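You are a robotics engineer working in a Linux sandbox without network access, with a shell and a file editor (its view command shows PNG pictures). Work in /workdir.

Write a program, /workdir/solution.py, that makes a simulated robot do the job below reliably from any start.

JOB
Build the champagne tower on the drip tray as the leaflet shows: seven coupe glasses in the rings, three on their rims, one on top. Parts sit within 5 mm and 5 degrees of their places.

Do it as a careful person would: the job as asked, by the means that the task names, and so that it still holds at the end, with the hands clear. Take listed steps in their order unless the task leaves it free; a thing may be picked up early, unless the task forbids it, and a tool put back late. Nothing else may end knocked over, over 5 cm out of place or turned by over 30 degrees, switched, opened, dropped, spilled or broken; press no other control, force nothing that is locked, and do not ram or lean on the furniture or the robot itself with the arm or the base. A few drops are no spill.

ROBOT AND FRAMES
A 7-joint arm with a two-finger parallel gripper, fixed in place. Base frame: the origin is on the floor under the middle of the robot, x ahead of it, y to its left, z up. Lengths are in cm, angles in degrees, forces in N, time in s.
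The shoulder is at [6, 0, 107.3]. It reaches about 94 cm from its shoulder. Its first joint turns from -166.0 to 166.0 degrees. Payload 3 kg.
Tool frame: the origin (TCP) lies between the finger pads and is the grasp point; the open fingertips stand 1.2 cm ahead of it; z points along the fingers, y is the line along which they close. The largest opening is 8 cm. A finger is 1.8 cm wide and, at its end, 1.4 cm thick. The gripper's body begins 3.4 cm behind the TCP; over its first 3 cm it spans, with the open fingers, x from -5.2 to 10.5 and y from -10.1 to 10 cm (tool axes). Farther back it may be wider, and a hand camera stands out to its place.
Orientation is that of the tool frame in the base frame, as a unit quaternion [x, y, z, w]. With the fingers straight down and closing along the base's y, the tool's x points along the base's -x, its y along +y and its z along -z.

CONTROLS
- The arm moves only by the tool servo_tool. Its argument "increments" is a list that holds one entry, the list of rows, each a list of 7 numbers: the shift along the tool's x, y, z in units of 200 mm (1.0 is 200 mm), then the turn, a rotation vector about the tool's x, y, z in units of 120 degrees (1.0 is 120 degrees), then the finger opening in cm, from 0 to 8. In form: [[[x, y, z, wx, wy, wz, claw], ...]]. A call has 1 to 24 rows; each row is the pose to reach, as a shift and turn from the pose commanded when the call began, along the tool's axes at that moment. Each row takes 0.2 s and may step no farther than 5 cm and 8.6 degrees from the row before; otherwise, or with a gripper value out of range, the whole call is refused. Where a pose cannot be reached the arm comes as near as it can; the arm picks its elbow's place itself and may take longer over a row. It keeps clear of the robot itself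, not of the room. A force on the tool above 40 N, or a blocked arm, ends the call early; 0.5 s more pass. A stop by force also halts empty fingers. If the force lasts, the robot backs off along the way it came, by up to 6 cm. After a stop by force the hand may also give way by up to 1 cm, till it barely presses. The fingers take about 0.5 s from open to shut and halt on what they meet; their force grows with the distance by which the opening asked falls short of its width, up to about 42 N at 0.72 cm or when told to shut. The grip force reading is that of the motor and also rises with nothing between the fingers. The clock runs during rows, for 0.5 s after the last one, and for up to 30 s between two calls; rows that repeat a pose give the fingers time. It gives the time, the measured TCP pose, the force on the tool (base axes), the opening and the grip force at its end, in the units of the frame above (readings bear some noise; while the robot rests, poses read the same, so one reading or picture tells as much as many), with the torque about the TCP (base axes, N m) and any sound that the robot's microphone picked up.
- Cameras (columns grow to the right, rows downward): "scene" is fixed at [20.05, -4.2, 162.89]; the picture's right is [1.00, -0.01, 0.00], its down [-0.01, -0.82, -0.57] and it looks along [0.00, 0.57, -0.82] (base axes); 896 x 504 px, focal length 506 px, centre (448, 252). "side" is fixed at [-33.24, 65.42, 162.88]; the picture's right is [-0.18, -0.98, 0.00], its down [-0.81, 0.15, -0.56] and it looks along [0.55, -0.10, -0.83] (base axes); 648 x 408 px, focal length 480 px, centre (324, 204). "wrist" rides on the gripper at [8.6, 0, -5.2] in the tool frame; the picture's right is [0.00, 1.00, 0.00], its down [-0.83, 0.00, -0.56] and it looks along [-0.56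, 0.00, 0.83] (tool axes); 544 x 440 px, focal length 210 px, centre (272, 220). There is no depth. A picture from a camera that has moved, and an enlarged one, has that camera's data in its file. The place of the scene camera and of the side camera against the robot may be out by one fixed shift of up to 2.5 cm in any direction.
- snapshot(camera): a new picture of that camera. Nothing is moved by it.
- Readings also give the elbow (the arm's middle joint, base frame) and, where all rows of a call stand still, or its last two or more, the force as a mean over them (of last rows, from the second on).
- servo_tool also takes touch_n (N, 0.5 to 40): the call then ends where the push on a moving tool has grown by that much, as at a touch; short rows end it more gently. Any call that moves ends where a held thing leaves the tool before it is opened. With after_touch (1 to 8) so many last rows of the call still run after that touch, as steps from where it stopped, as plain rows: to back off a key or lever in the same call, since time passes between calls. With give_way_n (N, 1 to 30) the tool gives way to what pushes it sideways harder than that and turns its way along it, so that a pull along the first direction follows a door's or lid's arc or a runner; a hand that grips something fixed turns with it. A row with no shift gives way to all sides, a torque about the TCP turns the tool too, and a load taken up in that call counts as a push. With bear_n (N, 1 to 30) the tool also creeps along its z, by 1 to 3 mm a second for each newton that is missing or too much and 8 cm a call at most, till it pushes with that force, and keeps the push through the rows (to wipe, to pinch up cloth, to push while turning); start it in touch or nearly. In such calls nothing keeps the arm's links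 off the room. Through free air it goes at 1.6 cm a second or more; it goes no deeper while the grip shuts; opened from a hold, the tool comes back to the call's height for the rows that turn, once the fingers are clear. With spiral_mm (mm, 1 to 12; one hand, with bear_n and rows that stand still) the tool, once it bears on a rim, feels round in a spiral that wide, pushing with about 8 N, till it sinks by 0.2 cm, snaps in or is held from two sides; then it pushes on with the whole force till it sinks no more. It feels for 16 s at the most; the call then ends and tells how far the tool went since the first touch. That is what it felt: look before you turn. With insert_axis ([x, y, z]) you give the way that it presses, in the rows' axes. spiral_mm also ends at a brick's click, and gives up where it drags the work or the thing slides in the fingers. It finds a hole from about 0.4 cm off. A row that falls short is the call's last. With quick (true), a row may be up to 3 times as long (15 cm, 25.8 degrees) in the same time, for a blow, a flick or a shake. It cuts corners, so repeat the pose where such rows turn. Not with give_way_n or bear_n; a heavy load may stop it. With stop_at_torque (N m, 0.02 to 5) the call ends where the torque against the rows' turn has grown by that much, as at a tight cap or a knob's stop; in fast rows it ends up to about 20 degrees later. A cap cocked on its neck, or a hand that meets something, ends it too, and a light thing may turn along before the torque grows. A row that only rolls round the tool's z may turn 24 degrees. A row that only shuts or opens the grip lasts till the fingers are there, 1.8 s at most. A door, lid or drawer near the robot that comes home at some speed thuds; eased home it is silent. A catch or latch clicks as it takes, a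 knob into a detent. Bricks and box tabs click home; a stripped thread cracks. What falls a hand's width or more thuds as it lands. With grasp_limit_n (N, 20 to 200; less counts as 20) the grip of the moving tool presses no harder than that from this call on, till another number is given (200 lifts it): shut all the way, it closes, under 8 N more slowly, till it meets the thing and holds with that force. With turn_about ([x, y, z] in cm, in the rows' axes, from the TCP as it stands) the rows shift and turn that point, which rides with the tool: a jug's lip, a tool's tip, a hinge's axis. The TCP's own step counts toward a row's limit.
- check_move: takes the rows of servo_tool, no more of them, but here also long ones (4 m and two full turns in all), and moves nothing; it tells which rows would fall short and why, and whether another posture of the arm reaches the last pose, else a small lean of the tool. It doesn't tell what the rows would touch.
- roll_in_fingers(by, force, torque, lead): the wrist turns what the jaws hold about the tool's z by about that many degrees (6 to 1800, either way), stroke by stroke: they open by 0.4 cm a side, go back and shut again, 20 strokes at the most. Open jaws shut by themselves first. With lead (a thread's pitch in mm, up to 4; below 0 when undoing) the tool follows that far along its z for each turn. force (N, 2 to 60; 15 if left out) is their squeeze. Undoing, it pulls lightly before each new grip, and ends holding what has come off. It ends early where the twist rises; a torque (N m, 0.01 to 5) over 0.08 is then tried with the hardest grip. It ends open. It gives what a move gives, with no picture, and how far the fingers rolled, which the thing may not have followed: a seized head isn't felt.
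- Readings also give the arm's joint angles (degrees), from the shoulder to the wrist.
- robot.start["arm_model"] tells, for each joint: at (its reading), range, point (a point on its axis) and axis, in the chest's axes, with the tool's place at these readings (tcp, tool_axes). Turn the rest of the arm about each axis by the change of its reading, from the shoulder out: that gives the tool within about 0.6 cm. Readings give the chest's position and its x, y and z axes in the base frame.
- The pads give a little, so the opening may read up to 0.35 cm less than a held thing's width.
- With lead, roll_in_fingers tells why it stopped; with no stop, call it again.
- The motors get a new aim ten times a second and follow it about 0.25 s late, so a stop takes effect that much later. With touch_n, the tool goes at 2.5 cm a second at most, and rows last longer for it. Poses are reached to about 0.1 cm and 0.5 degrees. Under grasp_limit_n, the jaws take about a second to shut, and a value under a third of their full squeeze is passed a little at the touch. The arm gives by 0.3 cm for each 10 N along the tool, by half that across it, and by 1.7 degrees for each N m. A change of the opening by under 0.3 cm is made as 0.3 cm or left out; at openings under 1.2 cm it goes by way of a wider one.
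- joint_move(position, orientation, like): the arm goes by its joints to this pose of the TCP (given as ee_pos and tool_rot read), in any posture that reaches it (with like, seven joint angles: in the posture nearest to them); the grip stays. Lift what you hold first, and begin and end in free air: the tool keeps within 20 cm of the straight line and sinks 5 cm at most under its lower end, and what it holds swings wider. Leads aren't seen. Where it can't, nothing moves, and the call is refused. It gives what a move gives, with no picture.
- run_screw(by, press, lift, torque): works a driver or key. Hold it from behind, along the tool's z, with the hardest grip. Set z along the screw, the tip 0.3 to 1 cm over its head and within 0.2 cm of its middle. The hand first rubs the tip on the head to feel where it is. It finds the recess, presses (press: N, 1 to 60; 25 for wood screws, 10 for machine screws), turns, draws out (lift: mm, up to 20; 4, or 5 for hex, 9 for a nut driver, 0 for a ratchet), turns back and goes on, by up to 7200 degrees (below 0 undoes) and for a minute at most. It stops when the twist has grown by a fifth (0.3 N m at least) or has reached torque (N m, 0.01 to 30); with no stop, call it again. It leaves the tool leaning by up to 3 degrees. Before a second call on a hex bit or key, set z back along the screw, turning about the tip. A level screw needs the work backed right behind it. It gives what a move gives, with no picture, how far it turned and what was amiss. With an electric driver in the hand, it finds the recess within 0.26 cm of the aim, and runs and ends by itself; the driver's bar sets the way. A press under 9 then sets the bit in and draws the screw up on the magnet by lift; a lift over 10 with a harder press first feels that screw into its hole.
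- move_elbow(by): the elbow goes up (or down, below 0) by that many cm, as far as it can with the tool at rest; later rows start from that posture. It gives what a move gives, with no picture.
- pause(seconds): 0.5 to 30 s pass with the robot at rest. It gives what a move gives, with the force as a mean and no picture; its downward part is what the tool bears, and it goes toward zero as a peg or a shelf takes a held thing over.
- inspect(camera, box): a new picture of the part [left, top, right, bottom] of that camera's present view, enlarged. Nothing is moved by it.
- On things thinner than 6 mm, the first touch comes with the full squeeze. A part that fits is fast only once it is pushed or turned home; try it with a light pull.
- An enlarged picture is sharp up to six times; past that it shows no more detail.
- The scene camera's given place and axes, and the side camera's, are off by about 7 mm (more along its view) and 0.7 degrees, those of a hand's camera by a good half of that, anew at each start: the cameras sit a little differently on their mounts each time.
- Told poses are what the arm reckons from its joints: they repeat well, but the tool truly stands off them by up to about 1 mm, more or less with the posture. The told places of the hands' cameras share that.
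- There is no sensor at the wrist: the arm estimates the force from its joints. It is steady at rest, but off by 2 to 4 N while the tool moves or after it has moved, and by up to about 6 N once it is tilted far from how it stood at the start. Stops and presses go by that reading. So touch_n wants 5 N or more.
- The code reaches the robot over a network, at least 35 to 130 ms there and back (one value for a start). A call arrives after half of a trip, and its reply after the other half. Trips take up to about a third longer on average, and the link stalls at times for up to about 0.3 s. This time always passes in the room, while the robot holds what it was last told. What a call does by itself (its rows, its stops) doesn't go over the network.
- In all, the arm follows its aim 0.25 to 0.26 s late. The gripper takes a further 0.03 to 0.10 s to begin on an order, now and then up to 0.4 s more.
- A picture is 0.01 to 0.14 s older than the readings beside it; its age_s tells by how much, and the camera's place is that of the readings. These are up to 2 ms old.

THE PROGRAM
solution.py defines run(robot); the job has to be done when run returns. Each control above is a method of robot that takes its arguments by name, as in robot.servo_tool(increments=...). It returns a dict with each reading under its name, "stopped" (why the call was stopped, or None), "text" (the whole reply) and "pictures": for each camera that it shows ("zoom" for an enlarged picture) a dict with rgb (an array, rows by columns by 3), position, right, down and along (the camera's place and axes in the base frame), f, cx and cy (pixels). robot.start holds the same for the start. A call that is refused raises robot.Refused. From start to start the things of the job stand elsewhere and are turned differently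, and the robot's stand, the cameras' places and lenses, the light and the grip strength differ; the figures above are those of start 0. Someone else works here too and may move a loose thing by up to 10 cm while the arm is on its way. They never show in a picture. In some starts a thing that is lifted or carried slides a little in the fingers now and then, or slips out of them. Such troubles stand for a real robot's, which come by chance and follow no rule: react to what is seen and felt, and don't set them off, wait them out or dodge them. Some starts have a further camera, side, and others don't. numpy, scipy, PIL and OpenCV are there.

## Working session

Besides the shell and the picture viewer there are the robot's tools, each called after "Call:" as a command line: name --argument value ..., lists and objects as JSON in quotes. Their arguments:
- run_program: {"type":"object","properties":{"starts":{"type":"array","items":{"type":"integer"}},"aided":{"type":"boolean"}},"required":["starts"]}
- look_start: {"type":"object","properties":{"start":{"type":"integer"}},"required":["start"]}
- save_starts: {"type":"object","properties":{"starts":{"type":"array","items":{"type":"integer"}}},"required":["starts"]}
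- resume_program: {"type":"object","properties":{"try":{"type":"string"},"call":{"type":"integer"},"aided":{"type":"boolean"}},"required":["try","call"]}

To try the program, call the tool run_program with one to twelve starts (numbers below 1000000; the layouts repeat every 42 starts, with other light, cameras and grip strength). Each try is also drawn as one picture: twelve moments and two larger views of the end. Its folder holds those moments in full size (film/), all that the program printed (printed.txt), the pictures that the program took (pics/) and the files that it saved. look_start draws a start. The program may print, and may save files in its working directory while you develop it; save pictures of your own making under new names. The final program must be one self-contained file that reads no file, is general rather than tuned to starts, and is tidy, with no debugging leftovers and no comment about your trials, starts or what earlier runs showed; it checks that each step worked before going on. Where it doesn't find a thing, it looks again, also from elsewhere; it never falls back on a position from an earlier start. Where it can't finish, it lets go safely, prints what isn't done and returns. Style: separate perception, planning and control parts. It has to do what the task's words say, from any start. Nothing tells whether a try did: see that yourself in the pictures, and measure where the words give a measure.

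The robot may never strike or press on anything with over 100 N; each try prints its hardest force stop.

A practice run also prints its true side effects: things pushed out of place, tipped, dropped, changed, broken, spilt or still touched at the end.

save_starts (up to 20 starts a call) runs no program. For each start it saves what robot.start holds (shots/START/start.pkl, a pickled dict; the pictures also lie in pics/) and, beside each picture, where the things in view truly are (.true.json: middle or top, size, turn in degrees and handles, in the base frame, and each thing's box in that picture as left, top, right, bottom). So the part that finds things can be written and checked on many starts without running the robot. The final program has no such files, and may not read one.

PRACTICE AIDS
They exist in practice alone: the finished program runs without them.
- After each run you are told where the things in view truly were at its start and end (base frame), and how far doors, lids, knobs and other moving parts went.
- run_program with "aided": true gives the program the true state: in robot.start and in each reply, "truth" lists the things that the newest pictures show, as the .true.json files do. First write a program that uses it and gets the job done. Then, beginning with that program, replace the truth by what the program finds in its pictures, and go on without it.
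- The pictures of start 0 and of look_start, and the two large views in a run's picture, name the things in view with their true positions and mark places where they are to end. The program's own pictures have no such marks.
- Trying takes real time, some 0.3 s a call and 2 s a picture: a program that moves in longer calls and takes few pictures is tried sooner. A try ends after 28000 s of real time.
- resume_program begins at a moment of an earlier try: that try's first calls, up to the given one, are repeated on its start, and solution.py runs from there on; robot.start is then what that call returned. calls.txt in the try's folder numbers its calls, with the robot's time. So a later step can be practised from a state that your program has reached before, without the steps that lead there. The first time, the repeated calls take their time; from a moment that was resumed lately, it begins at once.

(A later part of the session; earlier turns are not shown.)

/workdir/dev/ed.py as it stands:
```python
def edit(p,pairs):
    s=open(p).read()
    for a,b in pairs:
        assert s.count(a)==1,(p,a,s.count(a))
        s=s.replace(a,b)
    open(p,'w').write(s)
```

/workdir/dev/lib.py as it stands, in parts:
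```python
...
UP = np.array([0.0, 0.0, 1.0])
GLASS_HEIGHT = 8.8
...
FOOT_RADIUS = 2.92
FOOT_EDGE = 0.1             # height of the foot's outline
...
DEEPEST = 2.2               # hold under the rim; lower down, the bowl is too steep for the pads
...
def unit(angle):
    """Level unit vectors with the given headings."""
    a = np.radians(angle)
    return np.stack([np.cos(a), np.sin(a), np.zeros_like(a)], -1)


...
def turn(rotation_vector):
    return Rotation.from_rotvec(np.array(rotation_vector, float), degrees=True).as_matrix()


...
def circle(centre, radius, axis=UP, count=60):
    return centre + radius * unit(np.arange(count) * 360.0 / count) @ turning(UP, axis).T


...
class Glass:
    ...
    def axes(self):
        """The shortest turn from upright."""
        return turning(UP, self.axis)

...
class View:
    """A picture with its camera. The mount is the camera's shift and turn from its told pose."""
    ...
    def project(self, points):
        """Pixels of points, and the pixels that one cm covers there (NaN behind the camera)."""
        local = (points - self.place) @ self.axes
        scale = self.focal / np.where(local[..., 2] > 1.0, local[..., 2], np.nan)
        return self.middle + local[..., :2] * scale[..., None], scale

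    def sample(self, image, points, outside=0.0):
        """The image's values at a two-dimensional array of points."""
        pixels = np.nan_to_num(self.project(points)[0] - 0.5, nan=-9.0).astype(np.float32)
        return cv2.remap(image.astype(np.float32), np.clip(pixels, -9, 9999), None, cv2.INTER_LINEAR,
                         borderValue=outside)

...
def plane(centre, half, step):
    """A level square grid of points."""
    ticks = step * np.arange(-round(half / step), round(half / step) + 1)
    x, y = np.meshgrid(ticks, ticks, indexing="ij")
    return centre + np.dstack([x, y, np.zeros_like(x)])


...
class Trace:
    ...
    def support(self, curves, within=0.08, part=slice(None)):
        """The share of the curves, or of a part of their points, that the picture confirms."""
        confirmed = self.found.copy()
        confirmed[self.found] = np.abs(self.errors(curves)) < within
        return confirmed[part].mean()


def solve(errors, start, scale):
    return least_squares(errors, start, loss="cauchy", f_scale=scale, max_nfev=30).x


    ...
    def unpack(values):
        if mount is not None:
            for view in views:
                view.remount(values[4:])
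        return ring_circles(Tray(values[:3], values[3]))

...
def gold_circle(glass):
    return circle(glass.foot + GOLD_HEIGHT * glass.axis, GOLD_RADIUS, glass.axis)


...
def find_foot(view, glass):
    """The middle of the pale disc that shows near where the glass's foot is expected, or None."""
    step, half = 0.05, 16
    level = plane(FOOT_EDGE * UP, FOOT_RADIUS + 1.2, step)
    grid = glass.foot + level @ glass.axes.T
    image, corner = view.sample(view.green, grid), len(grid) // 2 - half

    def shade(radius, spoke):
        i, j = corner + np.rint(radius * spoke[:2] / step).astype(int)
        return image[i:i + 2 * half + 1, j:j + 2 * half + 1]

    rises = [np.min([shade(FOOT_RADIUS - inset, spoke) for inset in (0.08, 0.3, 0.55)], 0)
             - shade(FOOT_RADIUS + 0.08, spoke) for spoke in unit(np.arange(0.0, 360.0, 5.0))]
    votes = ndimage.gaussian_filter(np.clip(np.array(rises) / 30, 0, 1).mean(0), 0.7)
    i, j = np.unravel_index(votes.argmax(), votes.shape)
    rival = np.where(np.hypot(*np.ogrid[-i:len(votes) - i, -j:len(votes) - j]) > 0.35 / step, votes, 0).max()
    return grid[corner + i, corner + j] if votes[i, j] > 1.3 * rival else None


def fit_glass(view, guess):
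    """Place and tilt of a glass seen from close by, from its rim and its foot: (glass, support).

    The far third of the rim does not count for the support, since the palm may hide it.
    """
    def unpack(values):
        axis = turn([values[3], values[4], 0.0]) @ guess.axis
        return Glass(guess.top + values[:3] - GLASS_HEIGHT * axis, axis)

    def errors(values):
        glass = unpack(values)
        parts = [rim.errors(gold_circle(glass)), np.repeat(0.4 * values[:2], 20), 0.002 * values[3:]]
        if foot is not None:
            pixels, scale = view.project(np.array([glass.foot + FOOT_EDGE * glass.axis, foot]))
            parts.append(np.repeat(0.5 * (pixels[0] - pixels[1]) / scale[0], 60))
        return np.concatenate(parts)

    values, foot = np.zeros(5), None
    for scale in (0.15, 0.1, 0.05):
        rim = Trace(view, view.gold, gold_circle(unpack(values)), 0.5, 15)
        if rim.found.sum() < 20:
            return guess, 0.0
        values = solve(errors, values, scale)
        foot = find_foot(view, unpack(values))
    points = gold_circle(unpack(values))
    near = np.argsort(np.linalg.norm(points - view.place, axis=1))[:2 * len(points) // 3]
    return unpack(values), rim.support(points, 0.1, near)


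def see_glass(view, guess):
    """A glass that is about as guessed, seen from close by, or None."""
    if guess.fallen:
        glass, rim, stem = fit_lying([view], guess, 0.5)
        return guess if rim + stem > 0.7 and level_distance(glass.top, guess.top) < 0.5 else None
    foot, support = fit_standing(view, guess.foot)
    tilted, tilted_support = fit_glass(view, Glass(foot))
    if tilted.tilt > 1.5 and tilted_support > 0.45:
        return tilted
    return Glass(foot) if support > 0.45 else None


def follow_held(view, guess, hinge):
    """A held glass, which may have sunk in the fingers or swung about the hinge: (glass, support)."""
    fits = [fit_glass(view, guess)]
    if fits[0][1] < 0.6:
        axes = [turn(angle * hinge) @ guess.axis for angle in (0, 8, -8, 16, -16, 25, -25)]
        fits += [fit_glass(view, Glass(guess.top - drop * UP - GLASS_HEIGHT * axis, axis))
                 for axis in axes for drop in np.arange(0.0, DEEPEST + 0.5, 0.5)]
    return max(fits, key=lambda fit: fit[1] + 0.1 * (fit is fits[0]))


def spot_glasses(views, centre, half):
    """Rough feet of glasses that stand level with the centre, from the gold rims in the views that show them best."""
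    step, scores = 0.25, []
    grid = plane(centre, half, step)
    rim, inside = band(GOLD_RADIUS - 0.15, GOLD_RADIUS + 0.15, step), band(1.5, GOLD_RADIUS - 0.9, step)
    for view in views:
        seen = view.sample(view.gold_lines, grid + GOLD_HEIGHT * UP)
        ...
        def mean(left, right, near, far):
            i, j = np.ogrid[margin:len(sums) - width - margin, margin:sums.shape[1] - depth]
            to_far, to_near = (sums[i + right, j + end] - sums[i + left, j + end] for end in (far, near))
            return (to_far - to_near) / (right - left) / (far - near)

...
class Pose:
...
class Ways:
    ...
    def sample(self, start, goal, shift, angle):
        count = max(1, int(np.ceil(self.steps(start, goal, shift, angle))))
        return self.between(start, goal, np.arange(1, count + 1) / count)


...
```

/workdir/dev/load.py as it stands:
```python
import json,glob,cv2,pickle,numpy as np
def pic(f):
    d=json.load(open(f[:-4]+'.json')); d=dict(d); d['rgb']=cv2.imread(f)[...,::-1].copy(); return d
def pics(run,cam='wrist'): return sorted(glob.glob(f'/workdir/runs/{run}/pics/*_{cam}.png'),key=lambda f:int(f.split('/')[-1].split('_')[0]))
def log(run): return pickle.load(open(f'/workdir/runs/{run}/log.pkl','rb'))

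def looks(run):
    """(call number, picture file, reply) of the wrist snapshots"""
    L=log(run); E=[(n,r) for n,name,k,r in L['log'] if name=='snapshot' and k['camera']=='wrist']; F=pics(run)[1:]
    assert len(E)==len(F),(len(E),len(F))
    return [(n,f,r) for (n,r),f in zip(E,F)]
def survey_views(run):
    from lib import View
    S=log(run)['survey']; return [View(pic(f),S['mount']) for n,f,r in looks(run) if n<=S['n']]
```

View /workdir/runs/035_start47/film.png

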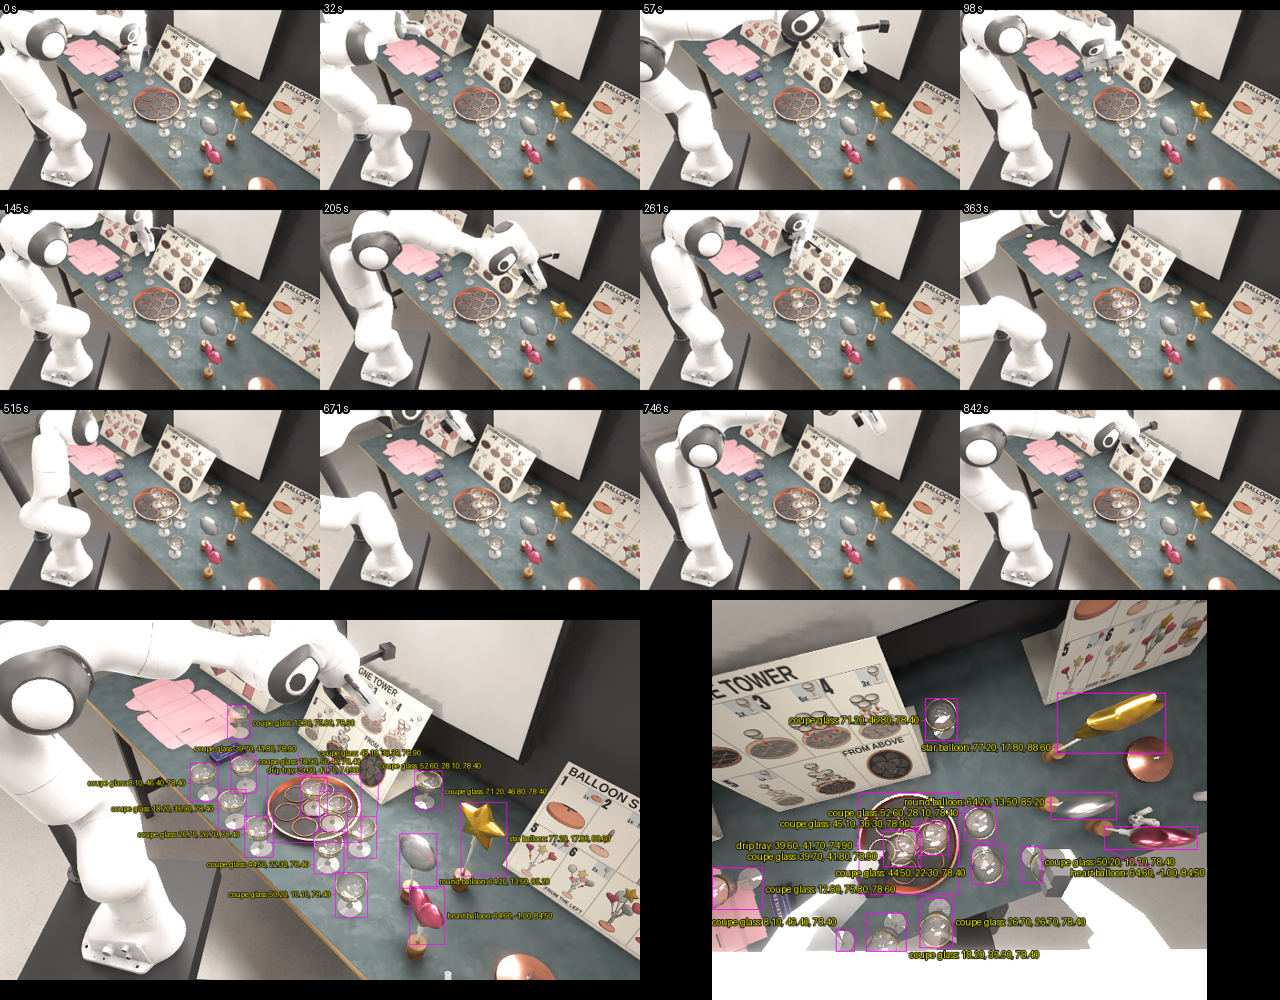

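```bash
cd /workdir; sed -n '1,45p' runs/035_start47/dev.txt | cut -c1-220; python - <<'E'
import sys; sys.path.insert(0,'dev')
import pickle, numpy as np
L=pickle.load(open('runs/035_start47/log.pkl','rb'))
for n,name,kw,r in L['log']:
    if 68<=n<=92:
        G=[t for t in r.get('truth') or [] if t['name']=='coupe glass']
        if 'ee_pos' in r:
            p=np.array(r['ee_pos'])
            t=min(G,key=lambda t:np.linalg.norm(np.array(t['centre'])-p)) if G else None
            print(n,name,len(kw.get('increments',[[]])[0]), np.round(r['ee_pos'],1), r['grip_width'], r['wrist_force'], t and (t['centre'],t['tilt']), (r.get('stopped') or '')[:60])
        else: print(n,name,[ (t['centre'],t['tilt']) for t in G if t['tilt']>1 or t['centre'][2]>79])
E
```

```text
[23] joint_move [90.0, 24.7, 3.3, 89.7, -13.8, 31.7, -160.0]
[48] joint_move [36.0, -46.2, -0.8, 134.9, -9.5, 57.3, -164.3]
[58] joint_move [2.3, -57.1, -1.3, 140.2, -11.0, 63.2, -163.0]
[68] tray [39.63 41.71 74.08] 15.1 mount [-0.26  0.45 -0.28 -0.03  0.16  0.25] leaflet [45.45 60.58 74.08] 39.0 11 loose 0 built
[68] STAGE SHIFT [-5.98 -0.45  0.  ] 10.811128711822448
[68] PLAN 0 slot Grip(side=0, lean=-12, depth=2.2, flex=-90.0) [71.27 43.4  74.08] r78 -> [33.64 41.27 74.58] psi [236. 234.] ease [0.53 1.  ]
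[73]   see [0.03 0.03 0.  ] tilt 0.0 err [-0.    0.04  0.08] tilt 0
[76]   grip 6.9 18.7 [21.4, 61.3, 16.3, 66.0, -4.9, 48.0, -58.1]
[79]   held d [-0.05  0.08 -0.06] tilt 0.3 sup 0.90 err [-0.    0.09 -0.  ] tilt 0 w 6.9
[79] TROUBLE in place the tray is not where it was
[81]   held d [ 0.32 -2.34 -0.45] tilt 15.0 sup 0.62 err [ 0.13 -1.05 -0.6 ] tilt 0 w 6.9
[84]   held d [-0.19 -1.37  0.33] tilt 9.1 sup 0.88 err [ 0.02 -1.67 -0.61] tilt 15 w 6.9
[87]   touch True -0.11 [-2.1, -0.7, 4.3]
[90]   placed off [-0.04  3.38  0.04] 1.6 target err [ 0.07 -3.4   0.08] tilt 0
[94] joint_move [26.2, 36.4, 1.9, 66.1, 34.8, 64.8, -74.4]
[116] TOWER [] astray [] tray [np.True_, np.True_, np.True_]
[116]    sup 0:0/0/13 1:0/0/0 2:0/0/0 3:0/0/0 4:0/0/0 5:15/0/0 6:17/0/0 7:0/0/10 8:15/0/7 9:0/13/0 10:0/0/12
[116]    off []
[149] joint_move [36.2, -49.8, -0.4, 136.8, -9.0, 59.2, -164.8]
[159] joint_move [2.2, -57.0, -1.5, 140.0, -10.8, 63.5, -163.1]
[169] tray [39.62 41.74 74.08] 15.1 mount [-0.26  0.45 -0.28 -0.03  0.16  0.25] leaflet [45.44 60.33 74.08] 40.0 11 loose 0 built
[169] PLAN 0 slot Grip(side=0, lean=-12, depth=2.2, flex=-90.0) [18.07 73.88 74.08] r75 -> [39.62 41.74 74.58] psi [274. 299.] ease [0.69 1.  ]
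[172] joint_move [76.4, 42.7, 2.1, 53.9, 10.7, 85.2, -98.0]
[175]   see [-0.09  0.02  0.  ] tilt 0.0 err [-0.02 -0.    0.08] tilt 0
[178]   grip 6.95 18.4 [76.0, 56.5, 3.7, 70.7, 10.6, 54.5, -103.3]
[181]   held d [-0.08  0.09 -0.04] tilt 0.5 sup 0.90 err [-0.08 -0.03  0.01] tilt 0 w 6.95
[184]   held d [ 0.02 -0.06  0.01] tilt 0.7 sup 0.88 err [-0.08  0.02  0.02] tilt 0 w 6.95
[187]   touch True 0.01 [0.3, -0.3, 1.5]
[190]   placed off [0.02 0.04 0.  ] 0.0 target err [-0.08 -0.06  0.08] tilt 0
[190] PLAN 1 slot Grip(side=0, lean=0, depth=2.2, flex=-90.0) [58.86 36.21 74.08] r64 -> [45.01 36.38 74.58] psi [246. 247.] ease [1. 1.]
[195]   see [-0.06  0.03  0.  ] tilt 0.0 err [0.   0.04 0.08] tilt 0
[198]   grip 6.97 18.7 [44.9, 38.0, -10.9, 106.2, 11.4, 36.6, -72.8]
[200]   held d [ 0.02  0.04 -0.06] tilt 0.2 sup 0.88 err [-0.03  0.05  0.04] tilt 0 w 6.97
[203]   held d [-0.08  0.01 -0.03] tilt 0.4 sup 0.80 err [-0.06  0.09 -0.04] tilt 0 w 6.97
[206]   touch True -0.08 [0.7, -0.7, 3.0]
[209]   placed off [0.04 0.   0.  ] 0.0 target err [-0.09  0.08  0.08] tilt 0
[209] TIP 7.5 [33.72 61.24 74.08] 0.0
[227] joint_move [54.0, -3.9, -2.8, 115.7, -0.2, 68.3, -149.8]
[229] TOWER [0, 1] astray [] tray [np.True_, np.True_, np.True_]
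[229]    sup 0:78/82/85 1:43/100/83 2:0/15/0 3:0/0/12 4:20/0/13 5:22/0/0 6:0/18/15 7:0/0/8 8:15/0/0 9:12/13/0 10:0/0/0
[229]    off [0.05 0.04]
[241] joint_move [89.4, -16.2, 0.8, 141.7, -15.4, 20.6, -157.6]
[263] joint_move [36.2, -49.8, -0.5, 136.9, -9.0, 59.1, -164.5]
[273] joint_move [2.6, -57.2, -1.4, 140.3, -11.3, 63.2, -162.6]
[289] joint_move [72.8, 15.9, 2.3, 90.1, -0.5, 74.0, -39.8]
68 snapshot []
69 servo_tool 4 [ 51.5  32.8 108.2] 8.0 [-0.6, -1.0, 2.2] ([52.6, 28.1, 78.4], 0) 
70 servo_tool 19 [ 71.2  43.4 108.2] 8.0 [-0.8, -1.4, 0.9] ([71.3, 43.4, 78.4], 0) 
71 snapshot []
72 servo_tool 10 [71.3 43.5 86.7] 8.0 [-0.2, -1.1, 1.6] ([71.3, 43.4, 78.4], 0) 
73 snapshot []
74 servo_tool 2 [71.3 43.5 86.7] 8.0 [-0.1, -1.1, 1.7] ([71.3, 43.4, 78.4], 0) 
75 servo_tool 15 [71.3 43.5 80.6] 8.0 [-1.3, 0.0, 1.2] ([71.3, 43.4, 78.4], 0) 
76 servo_tool 3 [71.3 43.5 80.6] 6.9 [-1.3, 0.0, 1.4] ([71.3, 43.4, 78.4], 0) 
77 servo_tool 11 [ 71.3  43.4 100.1] 6.9 [-0.1, -0.8, -0.1] ([71.3, 43.3, 97.9], 0) 
78 servo_tool 21 [ 33.7  41.3 100.2] 6.9 [0.9, -0.8, 1.3] ([33.7, 41.2, 98.0], 0) 
79 snapshot [([33.7, 41.2, 98.0], 0)]
80 servo_tool 24 [ 71.2  43.4 103.2] 6.9 [-0.1, 0.5, 0.3] ([71.3, 43.4, 101.0], 0) 
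81 snapshot [([71.3, 43.3, 101.0], 0)]
82 servo_tool 10 [ 71.2  43.8 103.3] 6.9 [-1.1, -1.3, 0.7] ([71.1, 44.4, 101.1], 15) 
83 servo_tool 18 [71.2 43.8 83.4] 6.9 [-2.0, 0.2, 1.5] ([71.2, 44.4, 81.3], 15) 
84 snapshot [([71.2, 44.4, 81.3], 15)]
85 servo_tool 7 [71.2 44.1 83.4] 6.9 [-2.2, -1.8, 0.6] ([71.2, 44.9, 81.3], 24) 
86 servo_tool 5 [71.2 44.  82. ] 6.9 [-1.9, -1.6, 1.6] ([71.2, 44.9, 79.9], 24) 
87 servo_tool 21 [71.3 44.  81.3] 6.9 [-2.1, -0.7, 4.3] ([71.3, 44.9, 79.2], 24) stopped in row 21: the force on the tool changed by as much 
88 servo_tool 3 [71.3 44.  81.3] 7.98 [-2.0, -0.7, 3.7] ([71.2, 46.8, 78.4], 0) 
89 servo_tool 7 [71.3 44.1 87.2] 7.98 [-2.5, -0.6, 1.5] ([71.2, 46.8, 78.4], 0) 
90 snapshot []
91 servo_tool 3 [71.3 44.1 87.2] 7.98 [-2.5, -0.6, 1.6] ([71.2, 46.8, 78.4], 0) 
92 servo_tool 7 [71.4 44.  93. ] 7.98 [-2.2, -1.6, 2.6] ([71.2, 46.8, 78.4], 0) 
```

```bash
cd /workdir; cat > dev/t_held47.py <<'E'
import sys; sys.path.insert(0,'/workdir/dev')
import lib
from lib import *
from load import *
np.set_printoptions(precision=2,suppress=True,linewidth=200)
run='035_start47'; L=log(run); S=L['survey']
import glob
F=sorted(glob.glob(f'/workdir/runs/{run}/pics/*_wrist.png'),key=lambda f:int(f.split('/')[-1].split('_')[0]))[1:]
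E=[(n,r) for n,name,k,r in L['log'] if name=='snapshot' and k['camera']=='wrist']
out=[]
for (n,r),f in zip(E,F):
    if n in(79,81,84):
        v=View(pic(f),S['mount']); G=[t for t in r['truth'] if t['name']=='coupe glass']; t=max(G,key=lambda t:t['centre'][2]); print(n,f,t)
        g=Glass(np.array(t['centre'])-4.4*UP)
        r_=fit_glass(v,g); print(r_[0].foot-g.foot,r_[0].tilt,r_[1],find_foot(v,g))
        im=cv2.resize(v.rgb.astype(np.uint8),None,fx=2,fy=2,interpolation=cv2.INTER_CUBIC)
        for c,col in((gold_circle(r_[0]),(255,0,0)),(circle(r_[0].foot,FOOT_RADIUS,r_[0].axis),(0,0,255))):
            for p in v.project(c)[0][::2]: cv2.circle(im,tuple(int(x) for x in p*2),1,col,-1)
        out.append(im[100:800,250:850])
cv2.imwrite('/workdir/v/held47.png',np.hstack(out)[...,::-1])
E
python dev/t_held47.py
```

```text
79 /workdir/runs/035_start47/pics/094_wrist.png {'name': 'coupe glass', 'centre': [33.7, 41.2, 98.0], 'size': [7.3, 7.3, 8.8], 'yaw': -80.0, 'tilt': 0, 'foot_top_z': [93.5, 102.4]}
[-0.01  0.07  0.  ] 0.2719336116549216 0.9 [33.7 41.3 93.7]
81 /workdir/runs/035_start47/pics/097_wrist.png {'name': 'coupe glass', 'centre': [71.3, 43.3, 101.0], 'size': [7.3, 7.3, 8.8], 'yaw': -100.0, 'tilt': 0, 'foot_top_z': [96.5, 105.4]}
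[-0.01  0.11  0.03] 0.7703693870010355 0.5 [71.3  43.45 96.7 ]
84 /workdir/runs/035_start47/pics/101_wrist.png {'name': 'coupe glass', 'centre': [71.2, 44.4, 81.3], 'size': [7.3, 7.3, 8.8], 'yaw': -100.0, 'tilt': 15, 'foot_top_z': [75.9, 86.7]}
[-0.14  0.66  0.2 ] 4.382142671891631 0.45 None
```

View /workdir/v/held47.png

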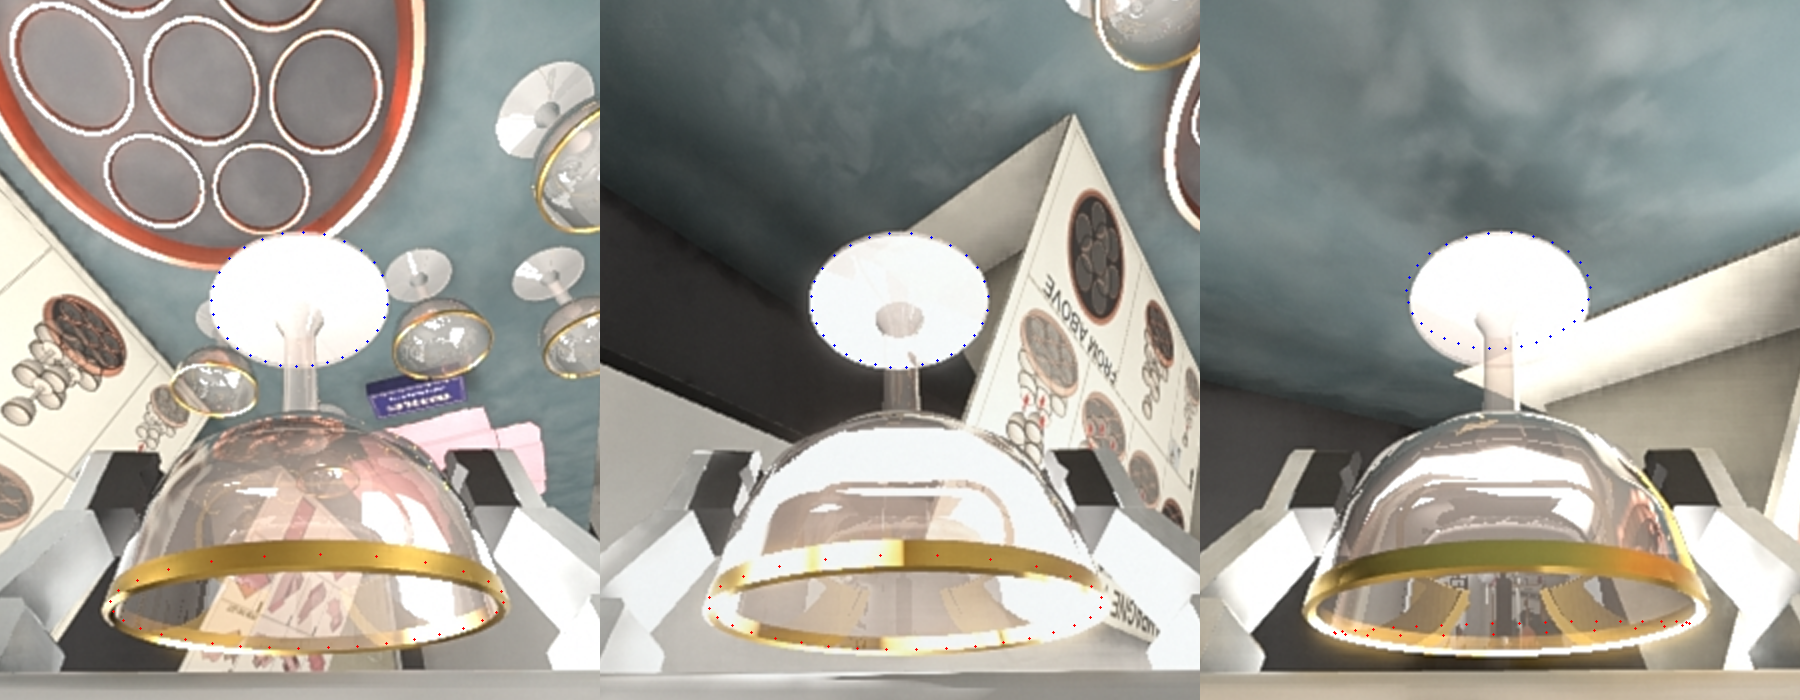

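```bash
cd /workdir; ls dev; ls runs | tr '\n' ' '; for f in dev/t_held*.py; do echo "== $f"; cat $f | head -60; done 2>/dev/null | head -150
```

```text
base.py
draw.py
ed.py
exp_drag.py
exp_grip.py
exp_palm.py
exp_shift.py
exp_tip.py
exp_wall.py
fall_set.pkl
fall_set.py
geom.py
hook.py
layouts.txt
lib.py
load.py
map.py
mk_slip.py
rect.py
slips.py
src_017
src_024
src_027
src_033
sum.py
survey_main.py
t_carve.py
t_clear.py
t_clear2.py
t_cover.py
t_fall.py
t_fall2.py
t_find.py
t_held.py
t_held2.py
t_held47.py
t_high.py
t_kin.py
t_leaf.py
t_map2.py
t_mask.py
t_plan.py
t_pool.py
t_right.py
t_room.py
t_stem.py
t_stem2.py
t_tilt.py
t_tower.py
t_tray.py
truth.py
why.py
002_start1 004_start4 005_start4 006_start4 007_start4 008_start15 008_start27 008_start3 008_start7 009_start0 009_start20 009_start24 009_start4 009_start6 009_start8 010_start0 010_start4 011_start0 011_start4 012_start0 012_start20 012_start4 012_start6 013_start0 013_start3 013_start4 013_start6 014_start15 014_start24 014_start27 014_start3 014_start32 014_start37 014_start6 014_start9 015_start27 015_start9 016_start27 016_start9 017_start43 017_start44 017_start47 017_start49 017_start50 017_start52 017_start53 017_start54 017_start55 017_start56 017_start58 017_start59 018_start53 018_start9 019_start53 019_start60 020_start53 021_start53 022_start53 023_start60 023_start61 024_start60 024_start61 025_start62 025_start63 026_start64 026_start65 026_start67 026_start68 026_start70 026_start71 026_start72 026_start73 027_start64 027_start75 027_start76 027_start77 027_start78 027_start80 027_start81 028_start62 028_start64 029_start62 029_start64 030_start62 030_start80 031_start0 031_start47 032_start62 032_start80 033_start3 033_start32 033_start49 033_start62 033_start64 033_start81 034_start47 034_start60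 035_start47 035_start55 == dev/t_held.py
import sys; sys.path.insert(0,'/workdir/dev'); sys.path.insert(0,'/workdir')
from lib import *; from load import *; from mont import montage
import re,time
np.set_printoptions(precision=2,suppress=True,linewidth=200)
def cases(run):
    D=log(run); L=D['log']; F=pics(run); S=[n for n,name,k,r in L if name=='snapshot' and k['camera']=='wrist']; P=dict(zip(S,F[1:]))
    R={n:r for n,name,k,r in L}
    for l in open(f'/workdir/runs/{run}/dev.txt'):
        if '  held' in l:
            n=int(l[1:l.index(']')]); r=R[n-1]; pose=Pose(np.array(r['ee_pos']),Rotation.from_quat(r['tool_rot']).as_matrix())
            G=[t for t in R[n].get('truth',[]) if t['name']=='coupe glass']
            t=min(G,key=lambda t:np.linalg.norm(np.array(t['centre'])+4*UP-pose.place)) if G else None
            yield n,View(pic(P[n]),D['survey']['mount']),pose,t,r['grip_width']
def rim_only(view,guess,reaches=((0.5,0.1),(0.5,0.04))):
    def unpack(v):
        axis=turn([v[3],v[4],0.])@guess.axis; return Glass(guess.top+v[:3]-GLASS_HEIGHT*axis,axis)
    v=np.zeros(5)
    for reach,scale in reaches:
        rim=Trace(view,view.gold,gold_circle(unpack(v)),reach,15)
        v=solve(lambda v:np.r_[rim.errors(gold_circle(unpack(v))),0.002*v[3:]],v,scale)
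    return unpack(v),rim.support(gold_circle(unpack(v)),0.1)
def foot_vote(view,g,half=1.2,step=0.06):
    grid=plane(g.foot+FOOT_EDGE*UP,half+FOOT_RADIUS+0.6,step); im=view.sample(view.green,grid)
    n=round(half/step); c=len(grid)//2; U=unit(np.arange(0,360,5.))[:,:2]
    at=lambda r,u:im[c-n+round(r*u[0]/step):,c-n+round(r*u[1]/step):][:2*n+1,:2*n+1]
    sc=np.mean([np.clip((np.minimum(np.minimum(at(FOOT_RADIUS-.08,u),at(FOOT_RADIUS-.3,u)),at(FOOT_RADIUS-.55,u))-at(FOOT_RADIUS+.08,u))/30,0,1) for u in U],0)
    i,j=np.unravel_index(sc.argmax(),sc.shape)
    return grid[c-n+i,c-n+j]-FOOT_EDGE*UP,sc
if __name__=='__main__':
  ims=[]
  for run in sys.argv[1:]:
    for n,v,pose,t,w in cases(run):
        true=Glass(np.array(t['centre'])-4.4*UP,UP); A=pointing_down(heading(pose.axes[:,0]))
        g,s=rim_only(v,true); f,sc=foot_vote(v,Glass(g.top-8.8*UP,UP))
        print(n,'w',w,'true tilt',t['tilt'],'top err',(g.top-true.top)@A,'axis',np.degrees(g.axis@A)[:2],'sup %.2f'%s,'| foot err',((f-true.foot)@A)[:2],'axis',np.degrees((g.top-f)@A/8.8)[:2],'%.2f'%sc.max())
        ims.append(cv2.applyColorMap(cv2.resize((sc*400).clip(0,255).astype(np.uint8),(160,160),interpolation=0),2))
  montage(ims,'v/m2.png',10)
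== dev/t_held2.py
import sys; sys.path.insert(0,'/workdir/dev')
from t_held import *
for run in sys.argv[1:]:
    tray=Tray(*log(run)['survey']['tray'])
    for n,v,pose,t,w in cases(run):
        true=Glass(np.array(t['centre'])-4.4*UP,UP); A=pointing_down(heading(pose.axes[:,0]))
        t0=time.time(); g,s=follow_held(v,true,pose.axes[:,1]); t0=time.time()-t0
        g2,s2=follow_held(v,Glass(true.top+0.8*UP-8.8*turn(12*pose.axes[:,1])@UP,turn(12*pose.axes[:,1])@UP),pose.axes[:,1])
        tr,_,sup=fit_tray([v],[tray],free_height=False)
        S=lambda T:Trace(v,v.green,ring_circles(T),0.45,18).support(ring_circles(T),0.12)
        print(n,'tilt',t['tilt'],'top',(g.top-true.top)@A,'foot',((g.foot-true.foot)@A)[:2],'%.1f'%g.tilt,'sup %.2f'%s,find_foot(v,g) is not None,'%.1fs'%t0,'| far guess',(g2.foot-g.foot)@A,'| tray',(tr.centre-tray.centre)[:2],'%.2f'%S(tray),'%.2f'%max(S(Tray(tray.centre+d*unit(a),tray.yaw)) for a in(0,90,180,270) for d in(.6,2,5,7.6)))
== dev/t_held47.py
import sys; sys.path.insert(0,'/workdir/dev')
import lib
from lib import *
from load import *
np.set_printoptions(precision=2,suppress=True,linewidth=200)
run='035_start47'; L=log(run); S=L['survey']
import glob
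F=sorted(glob.glob(f'/workdir/runs/{run}/pics/*_wrist.png'),key=lambda f:int(f.split('/')[-1].split('_')[0]))[1:]
E=[(n,r) for n,name,k,r in L['log'] if name=='snapshot' and k['camera']=='wrist']
out=[]
for (n,r),f in zip(E,F):
    if n in(79,81,84):
        v=View(pic(f),S['mount']); G=[t for t in r['truth'] if t['name']=='coupe glass']; t=max(G,key=lambda t:t['centre'][2]); print(n,f,t)
        g=Glass(np.array(t['centre'])-4.4*UP)
        r_=fit_glass(v,g); print(r_[0].foot-g.foot,r_[0].tilt,r_[1],find_foot(v,g))
        im=cv2.resize(v.rgb.astype(np.uint8),None,fx=2,fy=2,interpolation=cv2.INTER_CUBIC)
        for c,col in((gold_circle(r_[0]),(255,0,0)),(circle(r_[0].foot,FOOT_RADIUS,r_[0].axis),(0,0,255))):
            for p in v.project(c)[0][::2]: cv2.circle(im,tuple(int(x) for x in p*2),1,col,-1)
        out.append(im[100:800,250:850])
cv2.imwrite('/workdir/v/held47.png',np.hstack(out)[...,::-1])
```

```bash
cd /workdir; cat > dev/held_set.py <<'E'
import sys,glob,re; sys.path.insert(0,'/workdir/dev')
from lib import *; from load import *
out=[]
for d in sorted(glob.glob('/workdir/runs/0[23]*')):
    run=d.split('/')[-1]
    if int(run[:3])<25: continue
    try: D=log(run)
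    except Exception: continue
    L=D['log']; F=pics(run); S=[n for n,name,k,r in L if name=='snapshot' and k['camera']=='wrist']
    if len(S)!=len(F)-1 or not D['survey']: print('skip',run); continue
    P=dict(zip(S,F[1:])); R={n:r for n,name,k,r in L}; grip=None
    for l in open(d+'/dev.txt'):
        m=re.search(r'Grip\(side=(-?\d), lean=([-\d.]+)(?:, depth=([\d.]+))?',l)
        if m: grip=(int(m[1]),float(m[2]),float(m[3] or 0.8))
        if '  held' in l or '  see' in l and 'MOVED' not in l or 'placed off' in l:
            kind='held' if '  held' in l else 'see' if '  see' in l else 'placed'
            n=int(l[1:l.index(']')])
            if n not in P: continue
            r=R[n-1]
            if 'ee_pos' not in r: continue
            pose=Pose(np.array(r['ee_pos']),Rotation.from_quat(r['tool_rot']).as_matrix())
            G=[t for t in R[n].get('truth',[]) if t['name']=='coupe glass']
            if not G: continue
            t=min(G,key=lambda t:np.linalg.norm(np.array(t['centre'])+(3 if kind=='held' else 9)*UP-pose.place))
            out.append(dict(run=run,n=n,kind=kind,file=P[n],mount=D['survey']['mount'],place=pose.place,axes=pose.axes,centre=np.array(t['centre']),tilt=t['tilt'],grip=grip,line=l.strip(),width=r['grip_width']))
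pickle.dump(out,open('/workdir/dev/held_set.pkl','wb'))
from collections import Counter
print(Counter((o['kind'],o['grip']) for o in out if o['kind']=='held')); print(Counter(o['kind'] for o in out))
for o in out:
    if o['kind']=='held' and o['tilt']>2: print(o['run'],o['n'],o['grip'],o['line'][:120])
E
python dev/held_set.py
```

```text
Counter({('held', (0, 0.0, 0.8)): 258, ('held', (0, 0.0, 2.2)): 133, ('held', (1, 0.0, 0.8)): 44, ('held', (0, 0.0, 2.4)): 34, ('held', (0, -12.0, 0.8)): 24, ('held', (0, 12.0, 0.8)): 22, ('held', (0, -12.0, 2.2)): 20, ('held', (1, 0.0, 0.5)): 18, ('held', (0, 24.0, 0.8)): 16, ('held', (0, 9.0, 2.2)): 14, ('held', (0, 35.0, 0.8)): 8, ('held', (0, 26.0, 1.9)): 8, ('held', (0, 35.0, 1.45)): 4, ('held', (0, 18.0, 2.2)): 4, ('held', (-1, 0.0, 0.8)): 3, ('held', (0, 6.0, 2.088)): 2, ('held', (-1, 0.0, 0.5)): 2, ('held', (0, 24.0, 1.152)): 2})
Counter({'held': 616, 'see': 329, 'placed': 301})
035_start47 84 (0, -12.0, 2.2) [84]   held d [-0.19 -1.37  0.33] tilt 9.1 sup 0.88 err [ 0.02 -1.67 -0.61] tilt 15 w 6.9
```

```bash
cd /workdir; cat > dev/t_held3.py <<'E'
import sys; sys.path.insert(0,'/workdir/dev')
import lib
from lib import *; from load import *
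np.set_printoptions(precision=2,suppress=True,linewidth=200)
D=[o for o in pickle.load(open('/workdir/dev/held_set.pkl','rb')) if o['kind']=='held' and o['tilt']<3]
def vote(view,glass):
    step, half = 0.05, 16
    level = plane(FOOT_EDGE * UP, FOOT_RADIUS + 1.2, step)
    grid = glass.foot + level @ glass.axes.T
    image, corner = view.sample(view.green, grid), len(grid) // 2 - half
    def shade(radius, spoke):
        i, j = corner + np.rint(radius * spoke[:2] / step).astype(int)
        return image[i:i + 2 * half + 1, j:j + 2 * half + 1]
    rises = [np.min([shade(FOOT_RADIUS - inset, spoke) for inset in (0.08, 0.3, 0.55)], 0)
             - shade(FOOT_RADIUS + 0.08, spoke) for spoke in unit(np.arange(0.0, 360.0, 5.0))]
    votes = ndimage.gaussian_filter(np.clip(np.array(rises) / 30, 0, 1).mean(0), 0.7)
    i, j = np.unravel_index(votes.argmax(), votes.shape)
    rival = np.where(np.hypot(*np.ogrid[-i:len(votes) - i, -j:len(votes) - j]) > 0.35 / step, votes, 0).max()
    return votes[half-2:half+3,half-2:half+3].max(),votes.max(),rival
R={}
for o in D:
    v=View(pic(o['file']),o['mount']); g=Glass(o['centre']-4.4*UP); f,s=fit_glass(v,g)
    bad=[]
    for a in(15,-15,25,-25):
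        ax=turn(a*o['axes'][:,1])@UP; ff,ss=fit_glass(v,Glass(g.top-8.8*ax,ax))
        if np.linalg.norm(ff.foot-g.foot)>0.5: bad.append((ss,vote(v,ff)[0]))
    b=max(bad,key=sum,default=(0,0))
    R.setdefault(o['grip'],[]).append((s,*vote(v,f),find_foot(v,f) is not None,np.linalg.norm(f.foot-g.foot),f.tilt,*b,s+vote(v,f)[0]-sum(b)))
print('rim, footvote, top, rival, found, err, tilt, badrim, badfoot, margin')
for k,r in sorted(R.items()):
    r=np.array(r,float); print(k,len(r),'\n  min',r.min(0),'\n  med',np.median(r,0),'\n  max',r.max(0))
E
time python dev/t_held3.py
```

```text
rim, footvote, top, rival, found, err, tilt, badrim, badfoot, margin
(-1, 0.0, 0.5) 2 
  min [0.7  0.62 0.62 0.33 1.   0.09 0.43 0.4  0.15 0.67] 
  med [0.72 0.74 0.74 0.35 1.   0.17 1.08 0.46 0.2  0.8 ] 
  max [0.75 0.86 0.86 0.37 1.   0.26 1.72 0.53 0.25 0.93]
(-1, 0.0, 0.8) 3 
  min [0.65 0.72 0.72 0.36 1.   0.13 0.23 0.   0.12 0.94] 
  med [0.65 0.73 0.73 0.38 1.   0.17 0.36 0.3  0.12 0.95] 
  max [0.7  0.77 0.77 0.39 1.   0.2  0.38 0.33 0.14 1.33]
(0, -12.0, 0.8) 24 
  min [0.72 0.52 0.52 0.25 1.   0.03 0.09 0.   0.06 0.59] 
  med [0.8  0.8  0.8  0.35 1.   0.17 0.36 0.31 0.11 1.07] 
  max [0.97 0.95 0.95 0.41 1.   0.31 0.57 0.93 0.29 1.36]
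(0, -12.0, 2.2) 19 
  min [0.   0.46 0.46 0.25 1.   0.   0.   0.   0.05 0.43] 
  med [0.8  0.87 0.87 0.36 1.   0.1  0.33 0.4  0.1  1.12] 
  max [0.97 0.99 0.99 0.42 1.   0.22 0.77 0.9  0.26 1.53]
(0, 0.0, 0.8) 258 
  min [0.55 0.26 0.31 0.22 0.   0.01 0.04 0.   0.04 0.32] 
  med [0.9  0.68 0.68 0.34 1.   0.1  0.39 0.3  0.13 1.14] 
  max [1.   0.91 0.91 0.46 1.   0.24 1.58 0.85 0.31 1.82]
(0, 0.0, 2.2) 133 
  min [0.6  0.18 0.21 0.19 0.   0.02 0.04 0.   0.03 0.59] 
  med [0.9  0.76 0.76 0.33 1.   0.13 0.35 0.3  0.14 1.22] 
  max [1.   0.97 0.97 0.46 1.   0.37 1.74 0.9  0.28 1.94]
(0, 0.0, 2.4) 34 
  min [0.55 0.41 0.41 0.3  0.   0.04 0.05 0.   0.06 0.34] 
  med [0.85 0.82 0.82 0.37 1.   0.1  0.38 0.3  0.13 1.2 ] 
  max [1.   0.98 0.98 0.44 1.   0.19 1.2  0.7  0.32 1.9 ]
(0, 6.0, 2.088) 2 
  min [0.88 0.74 0.74 0.33 1.   0.1  0.54 0.   0.07 1.54] 
  med [0.94 0.75 0.75 0.36 1.   0.11 0.57 0.   0.07 1.61] 
  max [1.   0.75 0.75 0.4  1.   0.12 0.59 0.   0.07 1.69]
(0, 9.0, 2.2) 14 
  min [0.78 0.54 0.54 0.24 1.   0.04 0.13 0.   0.05 1.04] 
  med [0.9  0.7  0.7  0.32 1.   0.09 0.35 0.2  0.1  1.3 ] 
  max [1.   0.76 0.76 0.37 1.   0.17 0.75 0.33 0.24 1.64]
(0, 12.0, 0.8) 22 
  min [0.62 0.47 0.47 0.24 1.   0.03 0.21 0.   0.   0.61] 
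  med [0.84 0.67 0.67 0.3  1.   0.09 0.47 0.   0.   1.45] 
  max [0.97 0.75 0.75 0.37 1.   0.23 1.05 0.82 0.18 1.68]
(0, 18.0, 2.2) 4 
  min [0.85 0.56 0.56 0.2  1.   0.07 0.19 0.   0.   0.42] 
  med [0.88 0.61 0.61 0.23 1.   0.16 0.5  0.   0.   1.48] 
  max [0.95 0.68 0.68 0.31 1.   0.2  0.75 0.8  0.29 1.53]
(0, 24.0, 0.8) 16 
  min [0.85 0.63 0.63 0.31 1.   0.04 0.11 0.   0.   1.03] 
  med [0.94 0.75 0.75 0.35 1.   0.15 0.31 0.   0.   1.65] 
  max [1.   0.89 0.89 0.44 1.   0.22 0.87 0.75 0.11 1.84]
(0, 24.0, 1.152) 2 
  min [0.95 0.67 0.67 0.37 1.   0.05 0.58 0.   0.   1.62] 
  med [0.97 0.7  0.7  0.42 1.   0.06 0.62 0.   0.   1.68] 
  max [1.   0.73 0.73 0.46 1.   0.07 0.66 0.   0.   1.73]
(0, 26.0, 1.9) 8 
  min [0.8  0.74 0.74 0.27 1.   0.08 0.16 0.   0.   1.61] 
  med [0.91 0.82 0.82 0.33 1.   0.14 0.33 0.   0.   1.74] 
  max [0.97 0.9  0.9  0.38 1.   0.38 0.68 0.   0.   1.85]
(0, 35.0, 0.8) 8 
  min [0.75 0.51 0.51 0.32 1.   0.08 0.14 0.   0.   1.26] 
  med [0.97 0.85 0.85 0.36 1.   0.1  0.24 0.   0.   1.79] 
  max [1.   0.95 0.95 0.42 1.   0.17 0.53 0.   0.   1.93]
(0, 35.0, 1.45) 4 
  min [0.97 0.49 0.49 0.33 1.   0.14 0.42 0.   0.   0.78] 
  med [1.   0.79 0.79 0.39 1.   0.23 0.52 0.   0.   1.63] 
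  max [1.   0.82 0.82 0.45 1.   0.37 0.8  0.85 0.18 1.8 ]
(1, 0.0, 0.5) 18 
  min [0.57 0.62 0.62 0.32 1.   0.05 0.23 0.   0.06 0.78] 
  med [0.75 0.82 0.82 0.39 1.   0.17 0.44 0.35 0.12 1.06] 
  max [0.85 0.9  0.9  0.5  1.   0.34 1.02 0.62 0.2  1.65]
(1, 0.0, 0.8) 44 
  min [0.57 0.6  0.6  0.29 1.   0.01 0.07 0.   0.07 0.31] 
  med [0.74 0.78 0.78 0.38 1.   0.13 0.57 0.24 0.14 1.14] 
  max [0.9  0.9  0.9  0.47 1.   0.22 1.13 0.8  0.25 1.56]
real	1m21.193s
user	1m19.659s
sys	0m0.176s
```

```bash
cd /workdir; python - <<'E'
import sys; sys.path.insert(0,'dev')
from ed import edit
edit('src/1_perception.py',[
('''    """The middle of the pale disc that shows near where the glass's foot is expected, or None."""
''','''    """The middle of the pale disc that shows near the glass's foot, or None, and the support of the foot as it is."""
'''),
('''    return grid[corner + i, corner + j] if votes[i, j] > 1.3 * rival else None
''','''    support = votes[half - 2:half + 3, half - 2:half + 3].max()
    return grid[corner + i, corner + j] if votes[i, j] > 1.3 * rival else None, support
'''),
('''    """Place and tilt of a glass seen from close by, from its rim and its foot: (glass, support).
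''','''    """Place and tilt of a glass seen from close by: (glass, support of the rim, support of the foot).
'''),
('''        if rim.found.sum() < 20:
            return guess, 0.0
        values = solve(errors, values, scale)
        foot = find_foot(view, unpack(values))
''','''        if rim.found.sum() < 20:
            return guess, 0.0, 0.0
        values = solve(errors, values, scale)
        foot, foot_support = find_foot(view, unpack(values))
'''),
('''    return unpack(values), rim.support(points, 0.1, near)
''','''    return unpack(values), rim.support(points, 0.1, near), foot_support
'''),
('''    tilted, tilted_support = fit_glass(view, Glass(foot))''','''    tilted, tilted_support, _ = fit_glass(view, Glass(foot))'''),
('''    """A held glass, which may have sunk in the fingers or swung about the hinge: (glass, support)."""
    fits = [fit_glass(view, guess)]
    if fits[0][1] < 0.6:
        axes = [turn(angle * hinge) @ guess.axis for angle in (0, 8, -8, 16, -16, 25, -25)]
        fits += [fit_glass(view, Glass(guess.top - drop * UP - GLASS_HEIGHT * axis, axis))
                 for axis in axes for drop in np.arange(0.0, DEEPEST + 0.5, 0.5)]
    return max(fits, key=lambda fit: fit[1] + 0.1 * (fit is fits[0]))
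''','''    """A held glass, which may have sunk in the fingers or swung about the hinge: (glass, support).

    The rim alone can mislead: it is seen almost edge on, and glare hides parts of it.
    """
    def fit(start):
        glass, rim, foot = fit_glass(view, start)
        return glass, (rim + foot) / 2

    fits = [fit(guess)]
    if fits[0][1] < 0.65:
        axes = [turn(angle * hinge) @ guess.axis for angle in (0, 8, -8, 16, -16, 25, -25)]
        fits += [fit(Glass(guess.top - drop * UP - GLASS_HEIGHT * axis, axis))
                 for axis in axes for drop in np.arange(0.0, DEEPEST + 0.5, 0.5)]
    return max(fits, key=lambda found: found[1] + 0.05 * (found is fits[0]))
'''),
])
E
./build.sh
cat > dev/t_held4.py <<'E'
import sys; sys.path.insert(0,'/workdir/dev')
import lib
from lib import *; from load import *
np.set_printoptions(precision=2,suppress=True,linewidth=200)
D=[o for o in pickle.load(open('/workdir/dev/held_set.pkl','rb')) if o['kind']=='held' and o['tilt']<3]
part=int(sys.argv[1]); rng=np.random.default_rng(part); S=[]
for k,o in enumerate(D):
    if k%2!=part: continue
    v=View(pic(o['file']),o['mount']); g=Glass(o['centre']-4.4*UP); h=o['axes'][:,1]
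    f,s=follow_held(v,g,h); e=np.linalg.norm(f.foot-g.foot); S.append(s)
    if e>0.35 or s<0.5 or f.tilt>1.5: print(o['run'],o['n'],o['grip'],'plain err',f.foot-g.foot,'tilt %.1f sup %.2f'%(f.tilt,s),fit_glass(v,g)[1:],flush=True)
    if k%6 in(0,1) or o['grip'][1]!=0 or o['grip'][0]:
        up=rng.uniform(0,2.4 if o['grip'][2]>1.5 else 1.2); a=rng.choice([0,0,1])*rng.uniform(-22,22); ax=turn(a*h)@UP
        f2,s2=follow_held(v,Glass(g.top+up*UP-8.8*ax,ax),h)
        if np.linalg.norm(f2.foot-f.foot)>0.15: print(o['run'],o['n'],o['grip'],'up %.1f a %.0f'%(up,a),'err',f2.foot-g.foot,'vs',f.foot-g.foot,'tilt %.1f sup %.2f vs %.2f'%(f2.tilt,s2,s),flush=True)
print(np.percentile(S,[0,1,5,10,25,50]))
E
time (for p in 0 1; do OMP_NUM_THREADS=1 python dev/t_held4.py $p > /tmp/h$p.txt & done; wait); cat /tmp/h0.txt /tmp/h1.txt
```

```text
1822 solution.py
026_start68 268 (0, 0.0, 0.8) plain err [ 0.06 -0.21  0.08] tilt 1.6 sup 0.57 (np.float64(0.75), np.float32(0.3808818))
026_start72 331 (0, 0.0, 0.8) plain err [ 0.21  0.05 -0.08] tilt 1.5 sup 0.47 (np.float64(0.675), np.float32(0.255321))
027_start78 180 (0, 0.0, 0.8) up 0.8 a -15 err [-0.08  0.2   0.01] vs [-0.09  0.07 -0.2 ] tilt 1.1 sup 0.65 vs 0.76
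030_start62 287 (-1, 0.0, 0.5) plain err [-0.26 -0.02  0.02] tilt 1.7 sup 0.80 (np.float64(0.75), np.float32(0.85589474))
033_start32 91 (0, 26.0, 1.9) plain err [0.08 0.02 0.37] tilt 0.4 sup 0.86 (np.float64(0.9), np.float32(0.82787985))
033_start32 130 (0, 35.0, 1.45) plain err [ 0.16 -0.12  0.31] tilt 0.8 sup 0.90 (np.float64(0.975), np.float32(0.82195604))
033_start49 127 (0, 0.0, 2.2) plain err [ 0.08  0.1  -0.33] tilt 0.1 sup 0.81 (np.float64(0.9), np.float32(0.71196765))
033_start49 252 (0, 0.0, 2.2) plain err [-0.12  0.17 -0.31] tilt 0.8 sup 0.89 (np.float64(1.0), np.float32(0.7892198))
[0.47 0.53 0.62 0.65 0.73 0.8 ]
026_start64 358 (0, 0.0, 0.8) up 1.1 a 0 err [ 0.   -0.05 -0.21] vs [-0.   -0.09 -0.05] tilt 0.4 sup 0.73 vs 0.69
033_start3 124 (0, 0.0, 2.2) up 1.5 a -0 err [-0.09  0.17 -0.05] vs [ 0.03  0.05 -0.07] tilt 1.1 sup 0.81 vs 0.78
033_start49 124 (0, 0.0, 2.2) plain err [ 0.1   0.09 -0.33] tilt 0.1 sup 0.83 (np.float64(0.9), np.float32(0.7576733))
033_start62 297 (0, 0.0, 2.2) plain err [-0.12  0.04  0.03] tilt 1.7 sup 0.79 (np.float64(0.975), np.float32(0.60178185))
[0.5  0.56 0.63 0.66 0.72 0.79]
real	1m43.550s
user	3m15.344s
sys	0m0.151s
```

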